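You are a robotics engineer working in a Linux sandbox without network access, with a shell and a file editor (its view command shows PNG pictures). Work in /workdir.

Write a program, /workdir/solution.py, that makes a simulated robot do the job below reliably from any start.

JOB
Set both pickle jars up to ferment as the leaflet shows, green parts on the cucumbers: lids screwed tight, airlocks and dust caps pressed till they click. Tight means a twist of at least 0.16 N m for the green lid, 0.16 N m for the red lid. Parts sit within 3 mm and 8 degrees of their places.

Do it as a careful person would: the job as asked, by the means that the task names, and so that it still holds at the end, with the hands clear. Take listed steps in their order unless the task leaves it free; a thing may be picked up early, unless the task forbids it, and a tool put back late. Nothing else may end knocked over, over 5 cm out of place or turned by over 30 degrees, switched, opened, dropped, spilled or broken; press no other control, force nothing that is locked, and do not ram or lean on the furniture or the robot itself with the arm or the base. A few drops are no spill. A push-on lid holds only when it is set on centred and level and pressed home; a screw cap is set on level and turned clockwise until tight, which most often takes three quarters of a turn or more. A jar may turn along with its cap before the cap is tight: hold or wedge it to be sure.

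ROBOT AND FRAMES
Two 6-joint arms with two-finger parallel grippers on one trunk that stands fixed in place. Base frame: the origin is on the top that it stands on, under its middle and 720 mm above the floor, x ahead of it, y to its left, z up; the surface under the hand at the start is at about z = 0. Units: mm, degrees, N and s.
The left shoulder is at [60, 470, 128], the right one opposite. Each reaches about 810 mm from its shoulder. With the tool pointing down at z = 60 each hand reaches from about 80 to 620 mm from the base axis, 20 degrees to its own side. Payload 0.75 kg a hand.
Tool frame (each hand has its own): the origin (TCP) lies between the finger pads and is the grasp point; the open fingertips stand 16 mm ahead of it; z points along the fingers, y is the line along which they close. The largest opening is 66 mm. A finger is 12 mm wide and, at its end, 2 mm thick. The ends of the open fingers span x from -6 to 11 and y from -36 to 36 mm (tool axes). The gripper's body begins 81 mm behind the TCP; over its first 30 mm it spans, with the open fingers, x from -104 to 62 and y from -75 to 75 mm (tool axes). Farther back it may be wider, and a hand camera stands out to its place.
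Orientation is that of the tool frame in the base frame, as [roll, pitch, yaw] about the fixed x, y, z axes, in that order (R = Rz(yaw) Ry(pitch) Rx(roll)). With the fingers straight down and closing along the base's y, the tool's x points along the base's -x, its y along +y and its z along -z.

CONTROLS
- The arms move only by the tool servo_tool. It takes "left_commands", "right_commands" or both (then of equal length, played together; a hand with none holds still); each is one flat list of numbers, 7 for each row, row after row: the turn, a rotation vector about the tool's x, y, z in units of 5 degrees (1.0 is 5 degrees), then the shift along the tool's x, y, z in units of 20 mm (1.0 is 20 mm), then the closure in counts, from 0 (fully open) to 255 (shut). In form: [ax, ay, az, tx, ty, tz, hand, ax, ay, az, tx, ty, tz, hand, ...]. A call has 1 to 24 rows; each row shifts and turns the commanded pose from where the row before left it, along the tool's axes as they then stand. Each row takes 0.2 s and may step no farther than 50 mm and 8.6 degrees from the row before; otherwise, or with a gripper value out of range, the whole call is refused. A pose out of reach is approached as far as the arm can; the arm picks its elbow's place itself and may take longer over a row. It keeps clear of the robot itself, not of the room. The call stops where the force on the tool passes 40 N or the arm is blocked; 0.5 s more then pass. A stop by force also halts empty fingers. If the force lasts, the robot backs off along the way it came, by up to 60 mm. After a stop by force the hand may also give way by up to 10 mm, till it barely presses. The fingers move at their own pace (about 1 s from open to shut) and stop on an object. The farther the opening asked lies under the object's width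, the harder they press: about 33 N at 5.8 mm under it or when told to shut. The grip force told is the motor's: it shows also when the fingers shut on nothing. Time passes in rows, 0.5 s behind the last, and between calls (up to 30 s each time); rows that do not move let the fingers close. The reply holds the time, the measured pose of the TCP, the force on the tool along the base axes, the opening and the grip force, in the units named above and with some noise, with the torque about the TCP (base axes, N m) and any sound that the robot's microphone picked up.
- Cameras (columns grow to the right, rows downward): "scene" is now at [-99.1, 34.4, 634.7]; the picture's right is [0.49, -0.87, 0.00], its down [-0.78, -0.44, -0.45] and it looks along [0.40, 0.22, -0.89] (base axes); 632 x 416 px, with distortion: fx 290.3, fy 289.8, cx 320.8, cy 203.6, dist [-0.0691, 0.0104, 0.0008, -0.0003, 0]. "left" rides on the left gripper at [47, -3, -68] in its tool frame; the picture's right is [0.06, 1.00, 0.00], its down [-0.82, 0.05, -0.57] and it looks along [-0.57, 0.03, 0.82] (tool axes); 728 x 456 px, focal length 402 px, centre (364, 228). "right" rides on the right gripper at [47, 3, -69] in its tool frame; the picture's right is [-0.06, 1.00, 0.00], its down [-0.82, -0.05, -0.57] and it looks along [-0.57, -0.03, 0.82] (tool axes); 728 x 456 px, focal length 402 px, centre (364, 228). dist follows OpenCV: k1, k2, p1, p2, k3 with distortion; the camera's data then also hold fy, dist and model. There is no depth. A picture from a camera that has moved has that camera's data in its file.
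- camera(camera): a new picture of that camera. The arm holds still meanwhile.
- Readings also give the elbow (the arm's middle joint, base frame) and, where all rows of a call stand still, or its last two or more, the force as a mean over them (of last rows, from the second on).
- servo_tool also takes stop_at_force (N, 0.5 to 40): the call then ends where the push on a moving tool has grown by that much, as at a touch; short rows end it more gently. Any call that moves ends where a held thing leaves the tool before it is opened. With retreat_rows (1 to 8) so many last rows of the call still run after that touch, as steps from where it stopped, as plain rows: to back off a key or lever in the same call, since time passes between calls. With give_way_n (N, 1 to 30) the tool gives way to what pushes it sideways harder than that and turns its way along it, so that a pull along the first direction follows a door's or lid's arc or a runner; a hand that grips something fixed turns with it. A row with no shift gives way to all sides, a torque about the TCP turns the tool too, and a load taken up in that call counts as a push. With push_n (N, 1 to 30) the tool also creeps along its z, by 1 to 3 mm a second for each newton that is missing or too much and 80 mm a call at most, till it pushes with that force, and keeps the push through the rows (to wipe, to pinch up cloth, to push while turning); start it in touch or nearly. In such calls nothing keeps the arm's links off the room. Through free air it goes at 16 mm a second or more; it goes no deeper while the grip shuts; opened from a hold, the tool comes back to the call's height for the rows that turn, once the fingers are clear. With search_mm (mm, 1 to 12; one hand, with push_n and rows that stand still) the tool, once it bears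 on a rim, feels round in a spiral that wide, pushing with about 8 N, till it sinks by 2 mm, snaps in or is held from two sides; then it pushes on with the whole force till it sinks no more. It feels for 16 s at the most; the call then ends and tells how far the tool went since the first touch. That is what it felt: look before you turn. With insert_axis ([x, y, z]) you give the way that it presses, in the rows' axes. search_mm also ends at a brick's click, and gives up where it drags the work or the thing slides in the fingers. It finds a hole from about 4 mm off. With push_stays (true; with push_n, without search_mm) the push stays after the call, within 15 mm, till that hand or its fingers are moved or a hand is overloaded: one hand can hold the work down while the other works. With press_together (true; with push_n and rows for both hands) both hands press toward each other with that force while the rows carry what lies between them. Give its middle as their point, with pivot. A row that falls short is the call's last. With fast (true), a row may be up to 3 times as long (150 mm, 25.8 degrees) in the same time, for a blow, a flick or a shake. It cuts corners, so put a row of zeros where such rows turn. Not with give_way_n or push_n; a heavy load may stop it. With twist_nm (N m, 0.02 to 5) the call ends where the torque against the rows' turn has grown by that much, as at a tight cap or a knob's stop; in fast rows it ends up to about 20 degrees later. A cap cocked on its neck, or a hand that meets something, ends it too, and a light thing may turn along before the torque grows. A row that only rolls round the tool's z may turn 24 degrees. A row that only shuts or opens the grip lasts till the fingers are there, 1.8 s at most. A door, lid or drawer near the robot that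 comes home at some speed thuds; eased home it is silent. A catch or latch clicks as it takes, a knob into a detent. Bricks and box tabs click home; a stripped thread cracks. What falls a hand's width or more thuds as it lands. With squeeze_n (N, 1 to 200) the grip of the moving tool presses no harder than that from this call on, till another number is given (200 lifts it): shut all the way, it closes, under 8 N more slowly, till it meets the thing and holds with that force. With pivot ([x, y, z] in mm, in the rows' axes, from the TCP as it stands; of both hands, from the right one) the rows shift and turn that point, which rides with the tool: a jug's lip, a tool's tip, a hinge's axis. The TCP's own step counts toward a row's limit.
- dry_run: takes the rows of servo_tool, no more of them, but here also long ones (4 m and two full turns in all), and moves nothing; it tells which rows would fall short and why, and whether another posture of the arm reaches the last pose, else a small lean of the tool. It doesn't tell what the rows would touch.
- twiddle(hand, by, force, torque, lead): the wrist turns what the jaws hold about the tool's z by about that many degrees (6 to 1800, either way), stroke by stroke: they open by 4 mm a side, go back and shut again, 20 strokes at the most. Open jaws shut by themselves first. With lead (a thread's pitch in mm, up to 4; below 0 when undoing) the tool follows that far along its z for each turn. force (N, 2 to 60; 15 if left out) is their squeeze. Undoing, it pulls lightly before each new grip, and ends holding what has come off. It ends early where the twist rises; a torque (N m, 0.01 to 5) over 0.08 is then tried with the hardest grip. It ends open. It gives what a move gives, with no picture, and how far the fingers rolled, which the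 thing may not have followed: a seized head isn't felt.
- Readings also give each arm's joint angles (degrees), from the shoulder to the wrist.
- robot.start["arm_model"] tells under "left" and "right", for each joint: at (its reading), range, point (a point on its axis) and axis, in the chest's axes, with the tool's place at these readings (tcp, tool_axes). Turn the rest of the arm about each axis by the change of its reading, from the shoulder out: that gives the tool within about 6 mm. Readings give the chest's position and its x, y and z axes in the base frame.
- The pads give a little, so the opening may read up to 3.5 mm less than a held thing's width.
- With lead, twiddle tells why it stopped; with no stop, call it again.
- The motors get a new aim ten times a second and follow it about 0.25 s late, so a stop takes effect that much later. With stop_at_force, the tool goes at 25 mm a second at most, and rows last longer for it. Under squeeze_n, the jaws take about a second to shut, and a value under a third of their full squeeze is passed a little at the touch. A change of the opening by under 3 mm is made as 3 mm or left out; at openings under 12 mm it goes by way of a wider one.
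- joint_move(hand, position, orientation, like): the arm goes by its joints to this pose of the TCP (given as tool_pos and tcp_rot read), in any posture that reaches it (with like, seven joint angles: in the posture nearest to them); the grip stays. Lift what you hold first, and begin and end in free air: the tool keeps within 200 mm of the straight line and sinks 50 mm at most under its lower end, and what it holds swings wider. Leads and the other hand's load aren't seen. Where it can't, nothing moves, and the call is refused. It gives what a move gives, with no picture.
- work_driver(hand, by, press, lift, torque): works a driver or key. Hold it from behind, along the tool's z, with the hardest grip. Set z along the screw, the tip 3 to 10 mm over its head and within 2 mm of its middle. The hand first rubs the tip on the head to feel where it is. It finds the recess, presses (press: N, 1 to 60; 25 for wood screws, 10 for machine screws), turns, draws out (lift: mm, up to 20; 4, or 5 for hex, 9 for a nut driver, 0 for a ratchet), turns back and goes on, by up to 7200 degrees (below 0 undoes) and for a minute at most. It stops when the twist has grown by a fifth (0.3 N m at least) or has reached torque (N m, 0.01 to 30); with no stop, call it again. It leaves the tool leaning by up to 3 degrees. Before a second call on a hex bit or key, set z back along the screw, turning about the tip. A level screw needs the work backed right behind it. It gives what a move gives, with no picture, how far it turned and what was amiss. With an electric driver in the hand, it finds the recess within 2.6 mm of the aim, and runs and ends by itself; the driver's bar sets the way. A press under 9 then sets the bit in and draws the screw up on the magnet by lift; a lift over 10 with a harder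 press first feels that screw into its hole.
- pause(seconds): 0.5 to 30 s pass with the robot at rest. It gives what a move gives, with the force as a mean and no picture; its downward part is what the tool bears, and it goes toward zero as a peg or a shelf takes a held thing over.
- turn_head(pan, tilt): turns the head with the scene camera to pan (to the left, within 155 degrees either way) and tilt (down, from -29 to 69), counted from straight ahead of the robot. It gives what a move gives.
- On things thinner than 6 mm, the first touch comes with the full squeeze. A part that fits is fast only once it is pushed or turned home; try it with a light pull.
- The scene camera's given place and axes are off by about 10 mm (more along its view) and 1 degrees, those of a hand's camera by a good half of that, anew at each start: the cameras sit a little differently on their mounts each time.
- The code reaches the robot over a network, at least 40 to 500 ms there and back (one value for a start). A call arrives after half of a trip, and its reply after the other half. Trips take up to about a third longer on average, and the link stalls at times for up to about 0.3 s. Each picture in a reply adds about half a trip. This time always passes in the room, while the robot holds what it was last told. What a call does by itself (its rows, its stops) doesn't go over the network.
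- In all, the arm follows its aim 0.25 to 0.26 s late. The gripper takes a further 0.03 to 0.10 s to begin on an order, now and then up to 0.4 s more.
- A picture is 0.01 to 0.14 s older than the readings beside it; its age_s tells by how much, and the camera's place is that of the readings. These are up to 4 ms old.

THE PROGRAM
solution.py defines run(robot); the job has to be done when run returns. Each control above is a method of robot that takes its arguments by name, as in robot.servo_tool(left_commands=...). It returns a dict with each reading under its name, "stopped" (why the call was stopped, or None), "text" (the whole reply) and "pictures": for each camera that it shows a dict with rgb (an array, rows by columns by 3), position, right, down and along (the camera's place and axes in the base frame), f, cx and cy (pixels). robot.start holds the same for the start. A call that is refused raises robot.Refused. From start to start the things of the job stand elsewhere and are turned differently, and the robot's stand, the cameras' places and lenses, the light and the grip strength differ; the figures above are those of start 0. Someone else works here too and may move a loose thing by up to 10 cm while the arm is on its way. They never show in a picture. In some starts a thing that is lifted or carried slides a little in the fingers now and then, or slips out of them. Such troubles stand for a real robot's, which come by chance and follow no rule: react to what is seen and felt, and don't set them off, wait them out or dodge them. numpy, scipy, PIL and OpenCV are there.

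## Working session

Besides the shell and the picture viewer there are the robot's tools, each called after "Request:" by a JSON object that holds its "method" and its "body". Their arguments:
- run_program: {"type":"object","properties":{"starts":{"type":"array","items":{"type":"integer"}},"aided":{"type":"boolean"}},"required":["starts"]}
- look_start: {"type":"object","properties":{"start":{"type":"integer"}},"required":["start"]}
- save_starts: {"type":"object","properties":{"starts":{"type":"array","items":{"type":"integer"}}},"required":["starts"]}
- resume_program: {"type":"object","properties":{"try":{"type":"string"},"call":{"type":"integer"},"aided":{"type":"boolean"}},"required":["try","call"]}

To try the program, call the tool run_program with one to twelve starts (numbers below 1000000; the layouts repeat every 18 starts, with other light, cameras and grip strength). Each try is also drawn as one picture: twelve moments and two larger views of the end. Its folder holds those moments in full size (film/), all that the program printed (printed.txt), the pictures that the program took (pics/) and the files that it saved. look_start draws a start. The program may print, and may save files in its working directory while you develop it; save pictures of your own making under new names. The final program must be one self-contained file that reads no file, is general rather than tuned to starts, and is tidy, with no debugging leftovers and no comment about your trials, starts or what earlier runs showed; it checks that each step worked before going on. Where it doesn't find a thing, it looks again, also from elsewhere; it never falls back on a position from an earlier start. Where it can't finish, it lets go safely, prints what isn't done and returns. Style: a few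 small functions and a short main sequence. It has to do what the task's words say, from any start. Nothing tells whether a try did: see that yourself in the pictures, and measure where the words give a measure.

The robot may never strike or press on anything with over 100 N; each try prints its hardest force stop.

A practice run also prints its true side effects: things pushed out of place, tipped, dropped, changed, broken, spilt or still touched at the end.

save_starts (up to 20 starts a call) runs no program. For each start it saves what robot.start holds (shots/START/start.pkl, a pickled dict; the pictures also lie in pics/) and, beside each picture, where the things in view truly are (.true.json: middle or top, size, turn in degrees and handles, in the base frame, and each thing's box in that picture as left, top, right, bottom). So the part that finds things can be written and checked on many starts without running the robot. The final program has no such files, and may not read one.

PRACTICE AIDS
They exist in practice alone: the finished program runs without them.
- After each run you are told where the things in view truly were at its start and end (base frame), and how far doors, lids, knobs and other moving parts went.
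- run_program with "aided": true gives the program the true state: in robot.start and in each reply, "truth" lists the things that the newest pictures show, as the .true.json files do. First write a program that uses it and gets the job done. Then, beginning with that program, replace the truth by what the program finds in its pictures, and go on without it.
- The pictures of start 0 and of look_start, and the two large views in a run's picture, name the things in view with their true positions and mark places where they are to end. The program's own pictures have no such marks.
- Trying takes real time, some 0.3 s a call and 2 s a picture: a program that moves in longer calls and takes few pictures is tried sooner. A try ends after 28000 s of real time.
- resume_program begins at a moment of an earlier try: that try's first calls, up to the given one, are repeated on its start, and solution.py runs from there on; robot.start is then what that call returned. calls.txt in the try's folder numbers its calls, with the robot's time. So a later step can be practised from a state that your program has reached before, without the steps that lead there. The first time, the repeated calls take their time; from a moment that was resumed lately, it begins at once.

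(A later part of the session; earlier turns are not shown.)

```bash
cd /workdir; ls dev; wc -l dev/core.py; cat solution.py | head; cat dev/summ.py
```

```text
__pycache__
a1.py
a2.py
a3.py
a4.py
a5.py
a6.py
a7.py
build.py
core.py
core_020.py
core_023.py
core_old.py
dbg.py
dbg2.py
det.py
exp.py
exp2.py
lib.py
mont.py
off.py
off2.py
off3.py
summ.py
t1.py
t2.py
t3.py
vis.py
zs.py
1073 dev/core.py
import sys; sys.path.insert(0,'/workdir/dev')
import dbg2
from core import *
"""summ.py NNN: per start - time, mishaps, hops, twists, slides"""
import sys,glob,re,numpy as np
for d in sorted(glob.glob(f'/workdir/runs/{sys.argv[1]}_*')):
    L=open(d+'/dbg.txt').read().split('=== STEP ')[1:]; out=[]
    for blk in L:
        name=''.join(w[:1 if i==0 else 3] for i,w in enumerate(blk.split()[:2])); notes=[]
        h=blk.count('   HOP'); 
        if h: notes.append(f'{h}hop')
        tw=[float(m) for m in re.findall(r'turn \S+ (\S+) ',blk)]
        if tw: notes.append(f'tw{max(tw):.2f}')
        ih=[np.array((a+' '+b).split(),float) for a,b in re.findall(r'in hand \[(.*?)\] \[(.*?)\]',blk)]
        for a,b in zip(ih,ih[1:]):
            if abs(a-b)[[0,2,3]].max()>2: notes.append('slide(%.0f,%.0f,%.0f°)'%tuple((b-a)[[0,2,3]]))
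        m=re.findall(r'SEAT \w+ float \[(.*?)\]',blk)
        if m: notes.append('off%.1f'%np.hypot(*np.array(m[0].split(),float)[:2]))
        notes+=['MIS:'+x[:46] for x in re.findall(r'MISHAP \w+ \w+ \d (?:the \w+ \w+ )?(.*)',blk)]
        if notes: out.append(name+' '+','.join(notes))
    print(d.split('start')[-1],' | '.join(out))
```

```bash
cd /workdir; sed -n 1,420p dev/core.py
```

```text
from collections import namedtuple

import cv2
import numpy as np
from numpy.linalg import inv, norm
from scipy.spatial.transform import Rotation

# ---------------------------------------------------------------- geometry (mm, degrees, 4 x 4 poses)

def frame(shift=(0, 0, 0), turn=(0, 0, 0)):
    pose = np.eye(4)
    pose[:3, :3] = cv2.Rodrigues(np.radians(np.array(turn, float)))[0]
    pose[:3, 3] = shift
    return pose


def nudge(x):
    return frame(x[:3], x[3:6])


def wrap(angle, period=360):
    return (angle + period / 2) % period - period / 2


def from_axes(origin, axes):
    return frame(origin, Rotation.from_matrix(np.transpose(axes)).as_rotvec(degrees=True))


def turn_of(pose):
    return Rotation.from_matrix(pose[:3, :3]).as_rotvec(degrees=True)


def gap(goal, pose):
    """The shift and turn, along the base axes, that lead from pose to goal."""
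    return np.r_[goal[:3, 3] - pose[:3, 3], turn_of(goal @ inv(pose))]


def carry(pose, points):
    return np.asarray(points) @ pose[:3, :3].T + pose[:3, 3]


def raised(pose, height):
    return frame((0, 0, height)) @ pose


def pointing(at, heading, lean=0, roll=0):
    """The tool at a point, fingers down and leaning toward the heading that its camera looks along."""
    return frame(at, (0, 0, heading)) @ frame(turn=(0, 180 - lean, 0)) @ frame(turn=(roll, 0, 0))


# ---------------------------------------------------------------- shapes: an edge is a point, a tangent and a side

NEAR, FAR = 1, -1       # an edge that shows only on the side toward the eye, or away from it

def line(a, b, count):
    along = np.subtract(b, a)
    points = a + np.linspace(0.05, 0.95, count)[:, None] * along
    return np.c_[points, np.tile(along / norm(along), (count, 1)), np.zeros(count)]


def rim(z, half, corner=None, count=60, side=0, y=0):
    """A level rectangle with round corners; without a corner radius, a circle."""
    half = np.broadcast_to(half, 2)
    corner = half[0] if corner is None else corner
    angle = np.radians(np.arange(0.5, 361))
    outward = np.c_[np.cos(angle), np.sin(angle)]
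    path = np.sign(outward) * (half - corner) + corner * outward
    length = np.r_[0, np.cumsum(norm(np.diff(path, axis=0), axis=1))]
    at = (np.arange(count) + 0.5) * length[-1] / count
    x1, y1, x2, y2 = (np.interp(at + ahead, length, path[:, k]) for ahead in (0, 0.01) for k in (0, 1))
    step, flat = np.hypot(x2 - x1, y2 - y1), np.zeros(count)
    return np.c_[x1, y1 + y, flat + z, (x2 - x1) / step, (y2 - y1) / step, flat, flat + side]


BOARD_TOP, BOARD_HALF, STAND_TOP, STAND_HALF, POCKET_Y = 12, (110, 355), 30, (46, 100), 55
TIGHT = 0.16
# The parts in the leaflet's order. Width and height at which the fingertips take one; what it goes onto; the heights on
# that of the rim, of its seat and of its home once screwed or pressed; height and radius of a face that shows its colour.
Spec = namedtuple("Spec", "width grip base entry seat home face")
PARTS = dict(jar=Spec(58, 69, "stand", 30, 10, 10, (81, 20)),
             weight=Spec(13, 13, "jar", 105.5, 80.5, 80.5, (11, 17)),
             lid=Spec(58, 3.5, "jar", 105.5, 97.5, 92, (17, 26)),
             airlock=Spec(33, 57, "lid", 23, 14.5, 13.5, (70, 3)),
             float=Spec(21, 29.5, "airlock", 78, 38, 38, (34, 8)),
             cap=Spec(40, 2.5, "airlock", 78, 71, 70, (11.4, 17)))
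# Shares of red, green and blue in a face's colour, beyond those in the board's.
SHADES = {"green": (-0.12, 0.13, -0.01), "red": (0.13, -0.1, -0.03), "white": (-0.04, -0.01, 0.05),
          "green jar": (0, 0.07, -0.07), "red jar": (0.04, -0.09, 0.05)}
SEARCH_ORDER = ["jar", "cap", "lid", "weight", "airlock", "float"]
TIP = np.array([2.7, 0, 15.3])      # between the fingertips, in the tool's frame
LOW_PARTS = BOARD_TOP + 35          # the hand keeps above this height, wherever the small parts may be
ARM_FOOT = (80, 190)                # radius and top
LEANS = (0, 10, -10, 17, -17, 25, -25, 33, 42)
EDGES = dict(
    board=np.r_[rim(0, BOARD_HALF, 0.1, 260)],
    stand=np.r_[rim(STAND_TOP, STAND_HALF, 0.1, 120), rim(0, STAND_HALF, 0.1, 60, NEAR),
                rim(STAND_TOP, 30.45, 0.1, y=POCKET_Y), rim(STAND_TOP, 30.45, 0.1, y=-POCKET_Y)],
    jar=np.r_[rim(105.5, 25.6), rim(105.5, 22.5), rim(80.5, 26.2, 10.4, 80), rim(63.8, 29.2, 13, 80, NEAR),
              rim(49.9, 29.2, 13, 80, NEAR)],
    weight=np.r_[rim(11, 18.5), rim(9.6, 20.05), rim(1, 20, side=NEAR), rim(23, 6.35, count=24)],
    lid=np.r_[rim(17, 29.2, count=90), rim(23.8, 10, count=40, side=FAR), rim(17, 9.9, count=40, side=NEAR),
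              rim(0, 29.2, side=NEAR)],
    airlock=np.r_[rim(78, 17.1), rim(78, 14), rim(31.5, 17.15, side=NEAR), rim(27.5, 17.1, side=NEAR)],
    float=np.r_[rim(33.6, 10.9, side=FAR), rim(0.1, 10.9, count=40, side=NEAR)],
    cap=np.r_[rim(11.4, 20.3, count=80), rim(0.3, 20.4, side=NEAR)])
# Cylinders (radius, foot, top): those whose sides show as edges, and those that a part fills.
WALLS = dict(airlock=[(17.05, 32, 78)], float=[(10.9, 1, 33)])
BULK = dict(board=[], stand=[(56, 0, STAND_TOP, y) for y in (-65, 0, 65)], jar=[(35, 0, 89), (25.5, 89, 105.5)], weight=[(20, 0, 11), (7, 11, 23)],
            lid=[(29.3, 0, 17), (10, 17, 23)], airlock=[(8.3, 0, 28), (17, 28, 78)], float=[(11, 0, 34.3)],
            cap=[(20.4, 0, 11.4)])
# One finger's outline as the hand camera sees it: tool x, distance from its pad's plane, tool z.
FINGER_EDGES = [((6.2, -0.06, 14.63), (-1.8, -0.12, 14.45), 12), ((-2.63, 0.16, 12), (-19.66, 4.95, -35), 30),
                ((8.35, 2.96, 13), (13.44, 13.74, -12), 30)]
FINGER_SHADOW = [(-23.3, 6, -45), (-1.8, 0, 14.5), (7.9, 0, 14.7), (8, 2.3, 14.7), (16.7, 21, -29), (18, 110, -29),
                 (-23.3, 110, -45)]


def finger_points(points, side, opening):
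    return (np.array(points) + (0, opening / 2, 0)) * (1, side, 1)


def finger_edges(opening):
    return np.concatenate([line(*finger_points((a, b), side, opening), count)
                           for a, b, count in FINGER_EDGES for side in (-1, 1)])


def blocked(points, eye, cylinder, margin):
    """Which of the points an upright cylinder at the origin hides from the eye."""
    radius, foot, top, y = (*cylinder, 0)[:4]
    ray, points = eye - points, points - (0, y, 0)
    ends = (np.array([[foot - margin], [top + margin]]) - points[:, 2]) / (ray[:, 2] + 1e-9)
    first, last = np.maximum(ends.min(0), 0), np.minimum(ends.max(0), 1)
    nearest = np.clip(-(points[:, :2] * ray[:, :2]).sum(1) / ((ray[:, :2] ** 2).sum(1) + 1e-9), first, last)
    return (first < last) & (norm(points[:, :2] + nearest[:, None] * ray[:, :2], axis=1) < radius + margin)


class Thing:
    def __init__(self, kind, colour="", pose=None):
        self.kind, self.colour, self.pose = kind, colour, pose
        self.name, self.top = f"{colour} {kind}".strip(), max((size[2] for size in BULK[kind]), default=0)

    def edges(self, eye, others=(), pose=None):
        """Its edges that can be seen from the eye, in its own frame."""
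        pose = self.pose if pose is None else pose
        own_eye = carry(inv(pose), eye)
        edges = EDGES[self.kind]
        facing = np.cross(own_eye - edges[:, :3], edges[:, 3:6])[:, 2]
        edges = edges[(edges[:, 6] == 0) | (edges[:, 6] * (facing - 0.05 * abs(own_eye[2])) > 0)]
        for radius, foot, top in WALLS.get(self.kind, ()):
            if norm(own_eye[:2]) > 1.3 * radius:
                for side in (-1, 1):
                    angle = np.arctan2(own_eye[1], own_eye[0]) + side * np.arccos(radius / norm(own_eye[:2]))
                    x, y = radius * np.cos(angle), radius * np.sin(angle)
                    edges = np.r_[edges, line((x, y, foot), (x, y, top), 16)]
        if self.kind in ("weight", "lid"):
            edges = edges[~blocked(edges[:, :3], own_eye, BULK[self.kind][1], -0.4)]
        for other in others:
            if other not in (self, None):
                for cylinder in BULK[other.kind]:
                    points = carry(inv(other.pose) @ pose, edges[:, :3])
                    edges = edges[~blocked(points, carry(inv(other.pose), eye), cylinder, 1)]
        return edges


# ---------------------------------------------------------------- pictures

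class Picture:
    def __init__(self, data):
        self.rgb = data["rgb"]
        self.image = cv2.GaussianBlur(self.rgb.astype(np.float32), (0, 0), 0.8)
        self.pose = from_axes(data["position"], [data["right"], data["down"], data["along"]])
        self.focal = np.array([data["f"], data.get("fy", data["f"])])
        self.centre = np.array([data["cx"], data["cy"]]) - 0.5
        self.radial = data.get("dist", (0, 0))[:2]
        self.free = np.zeros(self.rgb.shape[:2], np.uint8)
        self.free[2:-2, 2:-2] = 1

    def pixels(self, points):
        """Where points, given in the camera's frame, show."""
        flat = np.clip(points[..., :2] / np.maximum(points[..., 2:], 1), -1.8, 1.8)
        square = (flat ** 2).sum(-1, keepdims=True)
        return self.centre + self.focal * flat * (1 + square * (self.radial[0] + square * self.radial[1]))

    def sample(self, image, pixels):
        maps = pixels.astype(np.float32).reshape(len(pixels), -1, 2)
        values = cv2.remap(image, maps, None, cv2.INTER_LINEAR)
        return values.reshape(pixels.shape[:-1] + image.shape[2:])

    def mask_fingers(self, mount, opening):
        for side in (-1, 1):
            points = carry(inv(mount), finger_points(FINGER_SHADOW, side, opening))
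            corners = (self.centre + self.focal * points[:, :2] / points[:, 2:]).astype(np.int32)
            cv2.fillPoly(self.free, [corners], 0)
            cv2.polylines(self.free, [corners], True, 0, 9)

    def project(self, edges, view):
        """Pixels and picture normals of edges; view is their frame in the camera's."""
        at = self.pixels(carry(view, edges[:, :3]))
        along = self.pixels(carry(view, edges[:, :3] + 0.1 * edges[:, 3:6])) - at
        return at, along[:, ::-1] * (1, -1) / (norm(along, axis=1, keepdims=True) + 1e-9)

    def snap(self, edges, view, reach):
        """The picture's edges within reach (pixels) of these: their pixels, normals and weights."""
        at, normal = self.project(edges, view)
        steps = np.arange(-reach - 1, reach + 1.1, 0.5)
        spots = at[:, None] + steps[:, None] * normal[:, None]
        along = 1.5 * normal[:, None, ::-1] * (1, -1)
        colour = sum(self.sample(self.image, spots + k * along) for k in (-1, 0, 1)) / 3
        slope = norm(colour[:, 2:] - colour[:, :-2], axis=2)
        before, here, after, steps = slope[:, :-2], slope[:, 1:-1], slope[:, 2:], steps[2:-2]
        merit = ((here > before) & (here >= after)) * np.minimum(here, 25) * np.exp(-1.4 * (steps / reach) ** 2)
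        merit *= self.sample(self.free, spots[:, 2:-2])
        best = np.arange(len(at)), merit.argmax(1)
        shift = steps[best[1]] + 0.25 * (before - after)[best] / np.minimum((before - 2 * here + after)[best], -1e-6)
        weight = np.clip((here[best] - 2.5) / 7, 0, 1) * (merit[best] > 0) * self.sample(self.free, at)
        return at + shift[:, None] * normal, normal, weight

    def support(self, edges, views, slack):
        """For each view, how well the picture shows an edge within slack (pixels) of each of these, 0 to 1."""
        smooth = cv2.GaussianBlur(self.image, (0, 0), 0.5 * slack)
        points = np.einsum("vij,nj->vni", views[:, :3], np.c_[edges[:, :3], np.ones(len(edges))])
        at = self.pixels(points)
        along = self.pixels(points + 0.1 * np.einsum("vij,nj->vni", views[:, :3, :3], edges[:, 3:6])) - at
        along *= slack / (norm(along, axis=2, keepdims=True) + 1e-9)
        across, along = (norm(self.sample(smooth, at + d) - self.sample(smooth, at - d), axis=2)
                         for d in (along[..., ::-1] * (1, -1), along))
        free = self.sample(cv2.erode(self.free, np.ones((2 * int(slack) + 3,) * 2)), at)
        return np.maximum(across - along, 0) / (across + 15) * free


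def fit(sights, views_of, spread, reaches=(6, 4, 3, 2, 2), start=0):
    """Finds the numbers x, zero but for their spread, at which views_of(x) lays the edges of each
    (picture, edges) sight on the picture's own. Gives them and, for each sight, the share of edges that match."""
    spread = np.array(spread, float)
    x = np.zeros(len(spread)) + start
    used = [k for k, (_, edges) in enumerate(sights) if len(edges)]

    def misses(numbers):
        views = views_of(numbers)
        return np.concatenate([((sights[k][0].pixels(carry(views[k], sights[k][1][:, :3])) - at) * normal).sum(1)
                               for k, (at, normal, _) in zip(used, snaps)])

    for reach in reaches if used else ():
        views = views_of(x)
        snaps = [sights[k][0].snap(sights[k][1], views[k], reach) for k in used]
        miss, step = misses(x), np.zeros(len(x))
        slopes = np.stack([(misses(x + 1e-3 * unit) - miss) / 1e-3 for unit in np.eye(len(x))], 1)
        for _ in range(5):
            weight = np.concatenate([snap[2] for snap in snaps]) / (1 + (4 * (miss + slopes @ step) / reach) ** 2) ** 2
            step = -np.linalg.solve(slopes.T @ (slopes * weight[:, None]) + np.diag(spread ** -2),
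                                    slopes.T @ (weight * miss) + x / spread ** 2)
        x = x + step
    return x, [matched(picture, edges, view) for (picture, edges), view in zip(sights, views_of(x))]


def matched(picture, edges, view):
    if not len(edges):
        return 0
    at = picture.project(edges, view)[0]
    found, _, weight = picture.snap(edges, view, 2)
    return ((weight > 0.05) & (norm(found - at, axis=1) < 1)).sum() / max(picture.sample(picture.free, at).sum(), 25)


def grid(*axes):
    return np.stack(np.meshgrid(*axes, indexing="ij"), -1).reshape(-1, len(axes))


def span(half, step):
    return np.arange(-half, half + step / 2, step)


class Plan:
    """Pictures laid flat on level planes above a grid of places, to search all of these at once."""

    def __init__(self, pictures, places):
        self.pictures, self.places, self.layers = pictures, places, {}
        self.step = norm(places[1, 0, :2] - places[0, 0, :2])

    def layer(self, z):
        """At this height over each place: how the edges run (two numbers), and the shares of red, green and blue."""
        if z not in self.layers:
            total = 0
            for picture in self.pictures:
                points = carry(inv(picture.pose), self.places + (0, 0, z))
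                pixels = picture.pixels(points)
                blur = 0.4 * self.step * picture.focal[0] / np.median(norm(points, axis=2))
                colour = picture.sample(cv2.GaussianBlur(picture.image, (0, 0), blur), pixels)
                free = cv2.erode(picture.sample(picture.free, pixels), np.ones((3, 3)))
                dx, dy = np.gradient(colour, axis=(0, 1))
                power = (dx * dx + dy * dy).sum(2) + 25
                total = total + free[..., None] * np.dstack([
                    (dy * dy - dx * dx).sum(2) / power, -2 * (dx * dy).sum(2) / power,
                    (colour + 5) / (colour + 5).sum(2, keepdims=True), np.ones_like(power)])
            self.layers[z] = (total[..., :5] / (total[..., 5:] + [0.5, 0.5, 1e-6, 1e-6, 1e-6])).astype(np.float32)
        return self.layers[z]

    def outline(self, kind, turn):
        """For each place, how well the pictures show the upper edges of such a thing standing there."""
        edges, score = EDGES[kind][EDGES[kind][:, 6] != NEAR], 0
        points, tangents = (carry(frame(turn=(0, 0, turn)), edges[:, k:k + 3]) for k in (0, 3))
        cells = np.round(points[:, :2] / self.step).astype(int)
        half, angle = abs(cells).max(0), 2 * np.arctan2(tangents[:, 1], tangents[:, 0])
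        for z in set(edges[:, 2]):
            for k, wave in enumerate((np.cos(angle), np.sin(angle))):
                kernel = np.zeros(2 * half + 1, np.float32)
                np.add.at(kernel, tuple((cells + half).T), wave * (edges[:, 2] == z) / len(edges))
                score = score + cv2.filter2D(self.layer(z)[..., k], -1, kernel, borderType=cv2.BORDER_CONSTANT)
        return score

    def best(self, kind, turns, weight=1):
        """The likeliest pose of such a thing, and its score."""
        scores = np.array([self.outline(kind, turn) * weight for turn in turns])
        k, i, j = np.unravel_index(scores.argmax(), scores.shape)
        return frame(self.places[i, j], (0, 0, turns[k])), scores.max()

    def likeness(self, z, radius, ground, shade):
        """For each place, how well a disc at this height differs from the ground's colour by the shade, 0 to 1."""
        size = 2 * int(radius / self.step) + 1
        disc = cv2.getStructuringElement(cv2.MORPH_ELLIPSE, (size, size))
        shares = cv2.filter2D(self.layer(z)[..., 2:], -1, disc / disc.sum())
        seen = shares / (shares.sum(2, keepdims=True) + 1e-6) - ground
        return np.maximum(2 * seen @ shade / ((seen ** 2).sum(2) + norm(shade) ** 2), 0)


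def patch(centre, half, step):
    x, y = span(half[0], step), span(half[1], step)
    return (centre + grid(x, y, [0])).reshape(len(x), len(y), 3)


# ---------------------------------------------------------------- the arm

class Failed(Exception):
    """A step that did not work."""


class Arm:
    """The left arm. Poses are true ones: the readings, corrected by what its camera has found out."""
    JOINTS = [0, 1, 3, 4, 5, 6]
    STIFFNESS = np.array([6, 6, 4.5, 2.2, 2.2, 1])              # N m for a degree of lag
    FRICTION = np.array([0.17, 0.45, 0.42, 0.18, 0.2, 0.25])    # degrees of lag at which a joint slips
    REACH = 596                                                 # from the shoulder to the wrist

    def __init__(self, robot):
        self.robot = robot
        model, chest = robot.start["arm_model"]["left"], np.array(robot.start["chest position"])
        self.home, self.limits, points, axes = (np.array(model[key])[self.JOINTS] for key in ("at", "range", "point", "axis"))
        self.points, self.axes = points + chest, axes / norm(axes, axis=1, keepdims=True)
        self.home_tool = from_axes(model["tcp"] + chest, model["tool_axes"])
        self.shoulder, self.wrist = self.points[1], carry(inv(self.home_tool), self.points[4])
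        self.offsets, self.closure, self.sounds = np.zeros(6), 0, ""
        self.read(robot.start)
        self.mount = self.read_mount = inv(self.chain(self.angles)[0]) @ Picture(robot.start["pictures"]["left"]).pose
        self.anchor()

    def chain(self, angles):
        """The tool's pose at these joint angles, and its change for a degree of each."""
        pose, points, axes = np.eye(4), [], []
        for point, axis, angle in zip(self.points, self.axes, angles - self.home):
            points.append(carry(pose, point))
            axes.append(pose[:3, :3] @ axis)
            pose = pose @ frame(point, axis * angle) @ frame(-point)
        pose = pose @ self.home_tool
        return pose, np.c_[np.radians(np.cross(axes, pose[:3, 3] - points)), axes].T

    def solve(self, pose, angles):
        """Joint angles near the given ones that bring the tool to the pose."""
        for _ in range(60):
            now, slopes = self.chain(angles)
            step = np.linalg.lstsq(slopes, gap(pose, now), rcond=None)[0]
            angles = angles + step / max(1, abs(step).max() / 20)
            if abs(step).max() < 1e-3:
                return np.r_[angles[:5], wrap(angles[5])]
        raise Failed("a pose is out of reach")

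    def read(self, reply):
        turn = Rotation.from_euler("xyz", reply["left_tcp_rot"], degrees=True).as_rotvec(degrees=True)
        self.angles = self.solve(frame(reply["left_tool_pos"], turn), np.array(reply["left_joint angles"])[self.JOINTS])
        self.opening, self.twist = reply["left_width"], reply["left_ft_torque"][2]
        self.push = reply.get("left_mean force", reply["left_ft_force"])[2]
        self.sounds += reply.get("heard", "")
        self.reply = reply  # DEBUG
        if "heard" in reply: log("      HEARD", reply["heard"])  # DEBUG

    def anchor(self):
        """Makes the commanded pose a known one; for free air."""
        self.aim = self.angles + self.sag(self.angles)
        pose = self.chain(self.aim)[0]
        try:
            self.read(self.robot.joint_move(
                hand="left", position=pose[:3, 3].tolist(), like=np.insert(self.aim, 2, 0).tolist(),
                orientation=Rotation.from_matrix(pose[:3, :3]).as_euler("xyz", degrees=True).tolist()))
        except self.robot.Refused as refusal:  # DEBUG
            log("      ANCHOR REFUSED", refusal)  # DEBUG
            self.aim = self.angles  # DEBUG
        except self.robot.Refused:
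            self.aim = self.angles

    @property
    def pose(self):
        return self.chain(self.angles + self.offsets)[0]

    @property
    def holds(self):
        return self.closure == 255 and self.opening > 3

    @property
    def clicked(self):
        return "snap" in self.sounds or "click" in self.sounds

    def angles_for(self, pose):
        return self.solve(pose, self.angles + self.offsets) - self.offsets

    def sag(self, angles):
        """Degrees by which each joint trails its aim under the arm's own weight."""
        reach = norm((carry(self.chain(angles)[0], self.wrist) - self.shoulder)[:2])
        return np.array([0, 0.6 - 0.0036 * reach, -0.5, 0, 0, 0])

    def bearing(self, point):
        x, y = point[:2] - self.shoulder[:2]
        return np.degrees(np.arctan2(y, x))
```

```bash
cd /workdir; sed -n 420,760p dev/core.py
```

```text
        return np.degrees(np.arctan2(y, x))

    def headroom(self, pose):
        """How far the tool could rise from this pose; below zero where it is out of reach."""
        x, y, z = carry(pose, self.wrist) - self.shoulder
        room = self.REACH ** 2 - x * x - y * y
        return np.sqrt(room) - z if room > 0 else -self.REACH

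    def reaches(self, pose):
        return self.headroom(pose) > 0 and (abs(self.angles_for(pose) - self.limits.mean(1)) < np.ptp(self.limits, axis=1) / 2 - 6).all()

    def send(self, aims, pace=30, rest=0):
        """Takes the commanded pose through those of these joint angles, on straight lines at pace mm a row."""
        rows = []
        for aim in aims:
            start, end = self.chain(self.aim)[0], self.chain(aim)[0]
            turn, shift = turn_of(inv(start) @ end), end[:3, 3] - start[:3, 3]
            count = int(max(norm(shift) / pace, norm(turn) / 8.3)) + 1
            rows += [[*turn / count / 5, *shift @ (start @ frame(turn=turn * k / count))[:3, :3] / count / 20, self.closure]
                     for k in range(count)]
            self.aim = aim
        rows += [[0] * 6 + [self.closure]] * rest
        for first in range(0, len(rows), 24):
            reply = self.robot.servo_tool(left_commands=np.ravel(rows[first:first + 24]).tolist())
            self.read(reply)
            if reply["stopped"] or "out of reach" in reply["text"]:
                log("      STOP", reply["stopped"], reply["text"][-400:])  # DEBUG
                self.anchor()
                raise Failed(reply["stopped"] or "a pose is out of reach")

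    def move(self, goal, pace=30, rest=0, force=0):
        """Moves straight to a goal nearby, aiming past it by what friction and weight hold each joint back,
        and by what it takes to push straight down with that force."""
        wanted = self.angles_for(goal)
        way = np.sign(wanted - self.angles) * (abs(wanted - self.angles) > 0.05)
        lag = np.clip(self.aim - self.angles - self.sag(self.angles), -self.FRICTION - 0.2, self.FRICTION + 0.2)
        lag = np.where(way, way * (0.5 * np.maximum(way * lag, 0.6 * self.FRICTION) + 0.45 * self.FRICTION), lag)
        if force:
            torques = -force * np.degrees(self.chain(wanted)[1][2]) / 1000
            lag = torques / self.STIFFNESS + np.clip(torques, -self.FRICTION, self.FRICTION)
        before = self.angles  # DEBUG
        self.send([wanted + self.sag(wanted) + lag], pace, rest)
        lagfile(before, wanted, self.aim, self.angles, self.sag(wanted), [force, self.push, self.closure, rest, self.reply["time_s"]])  # DEBUG

    def settle(self, goal, within, tip=(0, 0, 0)):
        """Moves until the tip, a point in the tool's frame, is at its place."""
        for tries in range(9):
            miss = gap(goal @ frame(tip), self.pose @ frame(tip))
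            if max(norm(miss[:2]), abs(miss[2]) / 2, norm(miss[3:]) - 0.4) < within * (1 + tries / 10):
                break
            self.move(goal, 10)
        log("   settle", tries, miss.round(2))  # DEBUG

    def path(self, goal):
        """Joint angles and poses on the way to the goal by which the joints turn evenly."""
        start, end = self.angles + self.offsets, self.angles_for(goal) + self.offsets
        steps = np.linspace(start, end, int((abs(end - start) / [4, 4, 4, 7, 7, 7]).max()) + 2)
        return [(angles, self.chain(angles)[0]) for angles in steps]

    def travel(self, goal, level, pace=40):
        """Goes up to the level, as far as the arm reaches, across, and down to the goal."""
        aims = []
        for angles, pose in self.path(goal):
            angles = self.solve(raised(pose, min(max(level - pose[2, 3], 0), self.headroom(pose))), angles)
            aims.append(angles - self.offsets + self.sag(angles))
        self.send(aims, pace)
        self.move(goal, pace)

    def grip(self, opening):
        self.closure = round(255 * (1 - min(opening, 66) / 66))
        self.send([], rest=2)

    def picture(self):
        reply = self.robot.camera(camera="left")
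        self.sounds += reply.get("heard", "")
        picture = Picture(reply["pictures"]["left"])
        self.angles = picture.angles = self.solve(picture.pose @ inv(self.read_mount), self.angles)
        picture.pose = self.pose @ self.mount
        picture.mask_fingers(self.mount, self.opening)
        picture.truth = reply.get("truth")  # DEBUG
        return picture


# ---------------------------------------------------------------- looking

# Views of the stand that tell the joints' offsets apart: heading from the arm's bearing, lean, roll, camera height.
CALIBRATION_VIEWS = [(30, 0, 0, 320), (-50, 10, 8, 290), (-50, -12, -8, 260), (40, 15, -8, 250), (100, -10, 8, 280)]
# Rounds of views of the board (place along it, heading from the arm's bearing), and the stances to try (height, lean).
SURVEY_VIEWS = [[(-240, -10), (-240, 40), (0, 50), (240, 15), (240, 80)], [(120, -60), (0, 0), (-120, 45), (-320, 20), (320, -40), (120, 100)]]
SURVEY_STANCES = [(420, -10), (420, 5), (350, -10), (350, 5), (320, 15), (300, 25), (350, -25)]
HEAD_TURNS = [(25, 50), (5, 55), (45, 45), (25, 60)]
MATCH = 0.5                         # the share of a thing's edges that has to show
FLAT = (2, 2, 0.3, 0.01, 0.01, 2)   # how far a fit may move a thing that stands on the board
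LEVEL = (2, 2, 0.01, 0.01, 0.01, 2)
FREE = (2, 2, 2, 1, 1, 1)
HAND_BODY = np.r_[grid(np.linspace(-104, 62, 9), span(75, 25), [-81]), grid([66], span(24, 24), [-54])]


class Bench:
    """What is known of the things, and the ways to find out more."""

    def __init__(self, robot):
        self.robot, self.arm = robot, Arm(robot)
        self.board, self.stand = Thing("board"), Thing("stand")
        self.parts = [Thing(kind, colour) for kind in PARTS for colour in ("green", "red")]
        self.placed, self.held, self.in_hand, self.taken_at = [], None, None, None

    def viewpoint(self, point, height, heading, lean=0, roll=0):
        """The tool's pose at which its camera, that high above the point, sees it just over the fingers."""
        camera = pointing((0, 0, 0), heading, lean, roll) @ self.arm.mount
        ray = camera[:3, :3] @ (0, -0.3, 1)
        return frame(point + ray * height / ray[2] - camera[:3, 3]) @ camera @ inv(self.arm.mount)

    def find_stand(self, scene):
        """Finds the stand and the board under it in a picture of the scene camera."""
        middle = (330, 100, BOARD_TOP)
        for thing, half, step, turn in ((self.stand, (300, 600), 3, 4), (self.board, (450, 600), 5, 1.5)):
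            thing.pose = Plan([scene], patch(middle, half, step)).best(thing.kind, span(90, turn))[0]
            middle = thing.pose[:3, 3]
            match = self.measure(thing, [scene], shifts(10, 2, turn=2), (3, 3, 0.01, 0.01, 0.01, 2))
            if match < 0.4:
                raise Failed(f"the {thing.name} is not to be seen")

    def calibrate(self):
        """Finds the joints' offsets and the camera's mount from pictures of the stand, the board and the fingers."""
        arm, fixed, sights = self.arm, [self.stand, self.board], []
        guesses, pictures, x = [thing.pose for thing in fixed], [], np.zeros(18)

        def views_of(x):
            arm.offsets, arm.mount = np.r_[0, x[:5]], mount @ nudge(x[5:11])
            for thing, guess, (dx, dy, turn) in zip(fixed, guesses, x[11:17].reshape(2, 3)):
                thing.pose = guess @ frame((dx, dy, x[17]), (0, 0, turn))
            for picture, slack in zip(pictures, x[18:].reshape(-1, 6)):
                picture.pose = arm.chain(picture.angles + arm.offsets)[0] @ arm.mount @ nudge(slack)
            return [inv(arm.mount)] + [inv(picture.pose) @ thing.pose for picture in pictures for thing in fixed]

        for heading, lean, roll, height in CALIBRATION_VIEWS:
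            middle = carry(self.stand.pose, (0, 0, STAND_TOP))
            arm.travel(self.viewpoint(middle, height, arm.bearing(middle) + heading, lean, roll), 0)
            if not pictures:
                sights.append(self.find_fingers())
                mount = arm.mount
            pictures.append(arm.picture())
            new = [(pictures[-1], thing.edges(pictures[-1].pose[:3, 3], fixed)) for thing in fixed]
            x = np.r_[x, self.register(new, fixed, 8 if len(pictures) < 3 else 3)]
            sights += new
            spread = [1, 1, 3, 3, 3] + [1] * 3 + [0.5] * 3 + [20, 20, 3] * 2 + [0.5] + ([0.4] * 3 + [0.07] * 3) * len(pictures)
            x, matches = fit(sights, views_of, spread, (5, 8, 5, 3, 2), x)
            log("calib", x[:18].round(2), np.round(matches, 2))  # DEBUG
        log("slacks", abs(x[18:].reshape(-1, 6)).max(0).round(2))  # DEBUG
        if np.median(matches) < 0.5 or abs(x[18:]).max() > 1.5:
            raise Failed("the hand's camera could not be calibrated")
        return pictures

    def register(self, sights, things, wide):
        """The shift and turn of a picture's camera at which the things' edges fall on the picture's."""
        picture = sights[0][0]
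        trials = np.array([frame((0, 0, z), turn) for *turn, z in grid(span(wide, 0.5), span(wide, 0.5), span(6, 1.5), span(10, 10))])
        views = [inv(picture.pose) @ thing.pose for thing in things]
        score = sum(picture.support(edges[::4], inv(trials) @ view, 3).sum(1) for view, (_, edges) in zip(views, sights))
        best = trials[score.argmax()]
        x, _ = fit(sights, lambda x: [inv(best @ nudge(x)) @ view for view in views], [10] * 3 + [3] * 3, (8, 6, 4, 3))
        return gap(best @ nudge(x), np.eye(4))

    def find_fingers(self):
        """Finds where the camera sits on the hand."""
        arm, picture, edges = self.arm, self.arm.picture(), finger_edges(self.arm.opening)
        picture.free[2:-2, 2:-2] = 1
        trials = np.array([inv(arm.mount @ frame(shift)) for shift in grid(span(18, 1), span(18, 1), span(18, 3))])
        view = trials[picture.support(edges, trials, 5).mean(1).argmax()]
        x, match = fit([(picture, edges)], lambda x: [nudge(x) @ view], [4] * 3 + [1] * 3, (12, 8, 5, 3, 2))
        arm.mount = inv(nudge(x) @ view)
        log("mount", gap(inv(arm.read_mount) @ arm.mount, np.eye(4)).round(2), match)  # DEBUG
        return picture, edges

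    def measure(self, thing, pictures, trials, spread, tries=1):
        """Corrects a thing's pose: the best of the trial changes, then a fit. Gives the share of its edges that match."""
        def sights(pose):
            return [(picture, thing.edges(picture.pose[:3, 3], [self.held], pose)) for picture in pictures]

        def refined(pose):
            x, matches = fit(sights(pose), lambda x: [inv(picture.pose) @ pose @ nudge(x) for picture in pictures], spread)
            return max(matches), pose @ nudge(x)

        trials = thing.pose @ trials
        score = sum(picture.support(edges, inv(picture.pose) @ trials, 2).sum(1) for picture, edges in sights(thing.pose))
        before = thing.pose  # DEBUG
        match, thing.pose = max(map(refined, trials[np.argsort(-score)[:tries]]), key=lambda found: found[0])
        log("   measure", thing.name, gap(thing.pose, before).round(2), np.round([match], 2))  # DEBUG
        return match

    def survey(self, pictures=()):
        """Finds the stand and all loose parts; where one is missing, looks again from other sides."""
        pictures, middle = list(pictures), self.board.pose
        for views in SURVEY_VIEWS:
            for along, heading in views:
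                point = carry(middle, (0, along, 0))
                poses = (self.viewpoint(point, height, self.arm.bearing(point) + heading, lean) for height, lean in SURVEY_STANCES)
                pose = next((pose for pose in poses if self.arm.reaches(pose) and self.clearance(raised(pose, -60)) > 0), None)
                if pose is not None:
                    self.go(pose)
                    pictures.append(self.arm.picture())
            if self.find_parts(pictures):
                return

    def find_parts(self, pictures):
        corners = carry(self.board.pose, EDGES["board"][:, :3])
        places = patch(self.board.pose[:3, 3], np.ptp(corners, axis=0)[:2] / 2 + 110, 2)
        on_board = (abs(carry(inv(self.board.pose), places)[..., :2]) < BOARD_HALF).all(2)
        places[..., 2] -= BOARD_TOP * ~on_board
        plan, old = Plan(pictures, places), self.stand.pose
        if self.measure(self.stand, pictures, shifts(4, 2, turn=2), FLAT) < MATCH:
            self.stand.pose = plan.best("stand", turn_of(old)[2] + span(45, 3))[0]
            self.measure(self.stand, pictures, shifts(4, 2, turn=2), FLAT)
        for part in self.placed:
            part.pose = self.stand.pose @ inv(old) @ part.pose
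        free = (abs(carry(inv(self.stand.pose), places)[..., :2]) > np.add(STAND_HALF, 8)).any(2)
        free = free * np.where(on_board, 1, 0.6)
        wood = np.median(plan.layer(0)[on_board][:, 2:], axis=0)
        loose = sorted((part for part in self.parts if part not in self.placed), key=lambda part: SEARCH_ORDER.index(part.kind))
        for part in loose:
            part.pose = None
        for part in loose:
            likeness = plan.likeness(*PARTS[part.kind].face, wood, SHADES.get(part.name, SHADES.get(part.colour if part.kind in ("lid", "airlock", "cap") else "white")))
            part.pose, score = plan.best(part.kind, span(45, 6) if part.kind == "jar" else [0], likeness * free)
            match = self.measure(part, pictures, shifts(2, 1), FLAT)
            log("FOUND", part.name, part.pose[:3, 3].round(1), turn_of(part.pose)[2].round(), round(score, 2), round(match, 2))  # DEBUG
            if score * match < 0.19 or match < MATCH:
                part.pose = None
            else:
                free *= norm(places[..., :2] - part.pose[:2, 3], axis=2) > max(size[0] for size in BULK[part.kind]) + 6
        for first, second in zip(loose, loose[1:]):
            if first.kind == second.kind in ("weight", "float"):
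                first.pose, second.pose = sorted((first.pose, second.pose), key=lambda pose: (
                    -np.inf if pose is None else -carry(inv(self.stand.pose), pose[:3, 3])[1]))
        return all(part.pose is not None for part in loose)

    def read_labels(self, pictures):
        """Turns the stand's frame so that the pocket with the green label lies along its y."""
        greener = 0
        for picture in pictures:
            view = inv(picture.pose) @ self.stand.pose
            side = np.sign(inv(view)[0, 3]) * STAND_HALF[0]
            pixels = picture.pixels(carry(view, grid([side], [POCKET_Y, -POCKET_Y], span(6, 2) + STAND_TOP / 2)
                                          + span(20, 2)[:, None, None] * (0, 1, 0))).reshape(21, 2, -1, 2).swapaxes(0, 1)
            if abs(inv(view)[0, 3]) > 2 * abs(side) and picture.sample(picture.free, pixels).all():
                red, green, _ = picture.sample(picture.image, pixels).mean((1, 2)).T
                greener += (green - red) @ (1, -1)
        log("labels", greener)  # DEBUG
        if abs(greener) < 20:
            raise Failed("the stand's labels are not to be seen")
        if greener < 0:
            self.stand.pose = self.stand.pose @ frame(turn=(0, 0, 180))

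    def hand_points(self):
        """Points on the underside of the hand and of what it holds, in the tool's frame."""
        up = np.array([0, 12, 25, 45, 70])
        fingers = [np.c_[x, side * (self.arm.opening / 2 + 2.2 + 0.43 * up), TIP[2] - up]
                   for x in (-2 - 0.36 * up, 8 + 0.22 * up) for side in (-1, 1)]
        held = [carry(self.in_hand, rim(foot, radius, count=12)[:, :3]) for radius, foot, _ in BULK[self.held.kind]] if self.held else []
        return np.concatenate(fingers + held + [HAND_BODY])

    def obstacles(self, but=()):
        """Upright cylinders in the hand's way: x, y, radius, top."""
        things = [thing for thing in [self.stand] + self.parts if thing.pose is not None and thing not in (self.held, *but)]
        return np.array([(*self.arm.shoulder[:2], *ARM_FOOT)] + [
            (*carry(thing.pose, (0, y, 0))[:2], radius, thing.pose[2, 3] + top)
            for thing in things for radius, _, top, y in ((*size, 0)[:4] for size in BULK[thing.kind])])

    def clearance(self, pose, but=()):
        points, (x, y, radius, top) = carry(pose, self.hand_points())[..., None], self.obstacles(but).T
        return np.maximum(np.hypot(points[:, 0] - x, points[:, 1] - y) - radius, points[:, 2] - top).min()

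    def choose(self, options, rise, but=()):
        """Of (cost, pose) options, a cheap pose that leaves room around the hand and can be left upward."""
        rated = [(cost - 3 * min(room, 10), k) for k, (cost, pose) in enumerate(options) if (room := self.clearance(pose, but)) > 0]
        for _, k in sorted(rated):
            if self.arm.reaches(raised(options[k][1], rise)) and self.arm.reaches(options[k][1]):
                return options[k][1]
        raise Failed("the hand finds no way to get there")

    def go(self, goal):
        """Takes the hand to the goal, over whatever stands near its way."""
        level, points, (x, y, radius, top) = 0, self.hand_points(), self.obstacles().T
        for _, pose in self.arm.path(goal):
            at = carry(pose, points)[..., None]
            ground = np.where(np.hypot(at[:, 0] - x, at[:, 1] - y) < radius + 25, top, 0).clip(LOW_PARTS)
            level = max(level, pose[2, 3] + (ground + 12 - at[:, 2]).max())
        self.arm.travel(goal, level, 15 if self.held else 40)

    def see_held(self):
        """Finds how the held part lies in the fingers now."""
        arm, part = self.arm, self.held
        picture = arm.picture()
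        if not arm.holds:
            raise Failed(f"the {part.name} is not in the fingers")
        grip = inv(self.in_hand) @ frame(TIP)
        slides = np.array([grip @ frame((x, 0, z), (0, pitch, 0)) @ inv(grip) for x, z, pitch in
                           grid(span(5, 1), np.arange(-4.5, part.top - grip[2, 3] + 3, 1.5), span(18, 3))])
        fits = []
        for bonus, search in ((0.1, (shifts(2, 1), LEVEL if part.kind == "float" else FREE)), (0, (slides, FREE, 20))):
            part.pose = arm.pose @ self.in_hand
            fits.append((self.measure(part, [picture], *search) + bonus, part.pose))
        match, part.pose = max(fits, key=lambda found: found[0])
        show(self, picture, [part], "held" if match >= 0.55 else "heldbad")  # DEBUG
        if match < 0.55:
            raise Failed(f"the {part.name} lies askew in the fingers")
        self.in_hand = inv(arm.pose) @ part.pose
        log("   in hand", self.in_hand[:3, 3].round(2), np.degrees(self.in_hand[:3, 2]).round(1), arm.opening)  # DEBUG
        return picture

    def sees(self, thing, rise=0):
        """Looks at a thing from where the hand is, and tells whether it is within a few millimetres of where it was."""
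        picture, before = self.arm.picture(), thing.pose
        trials = shifts(6, 1, rise, 4 if thing.kind in ("jar", "stand") else 0)
        match = self.measure(thing, [picture], trials, (2, 2, 0.5 + rise / 3, 0.01, 0.01, 2))
        show(self, picture, [thing], "see")  # DEBUG
        log("   AT", thing.name, thing.pose[:3, 3].round(2), round(match, 2))  # DEBUG
        self.last = picture  # DEBUG
        if match < MATCH:
            thing.pose = before
        return match >= MATCH

    def see(self, thing, rise=0):
        if not self.sees(thing, rise):
            raise Failed(f"the {thing.name} is not where it should be")


def shifts(half, step, z=0, turn=0):
    """Trial changes of a standing thing's pose."""
    return np.array([frame(shift, (0, 0, angle)) for *shift, angle in
                     grid(span(half, step), span(half, step), span(z, 1.5), span(turn, max(turn / 2, 1)))])


# ---------------------------------------------------------------- handling

def base_of(bench, part):
    """The thing that a part goes onto."""
    kind = PARTS[part.kind].base
    return next((other for other in bench.parts if (other.kind, other.colour) == (kind, part.colour)), bench.stand)
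```

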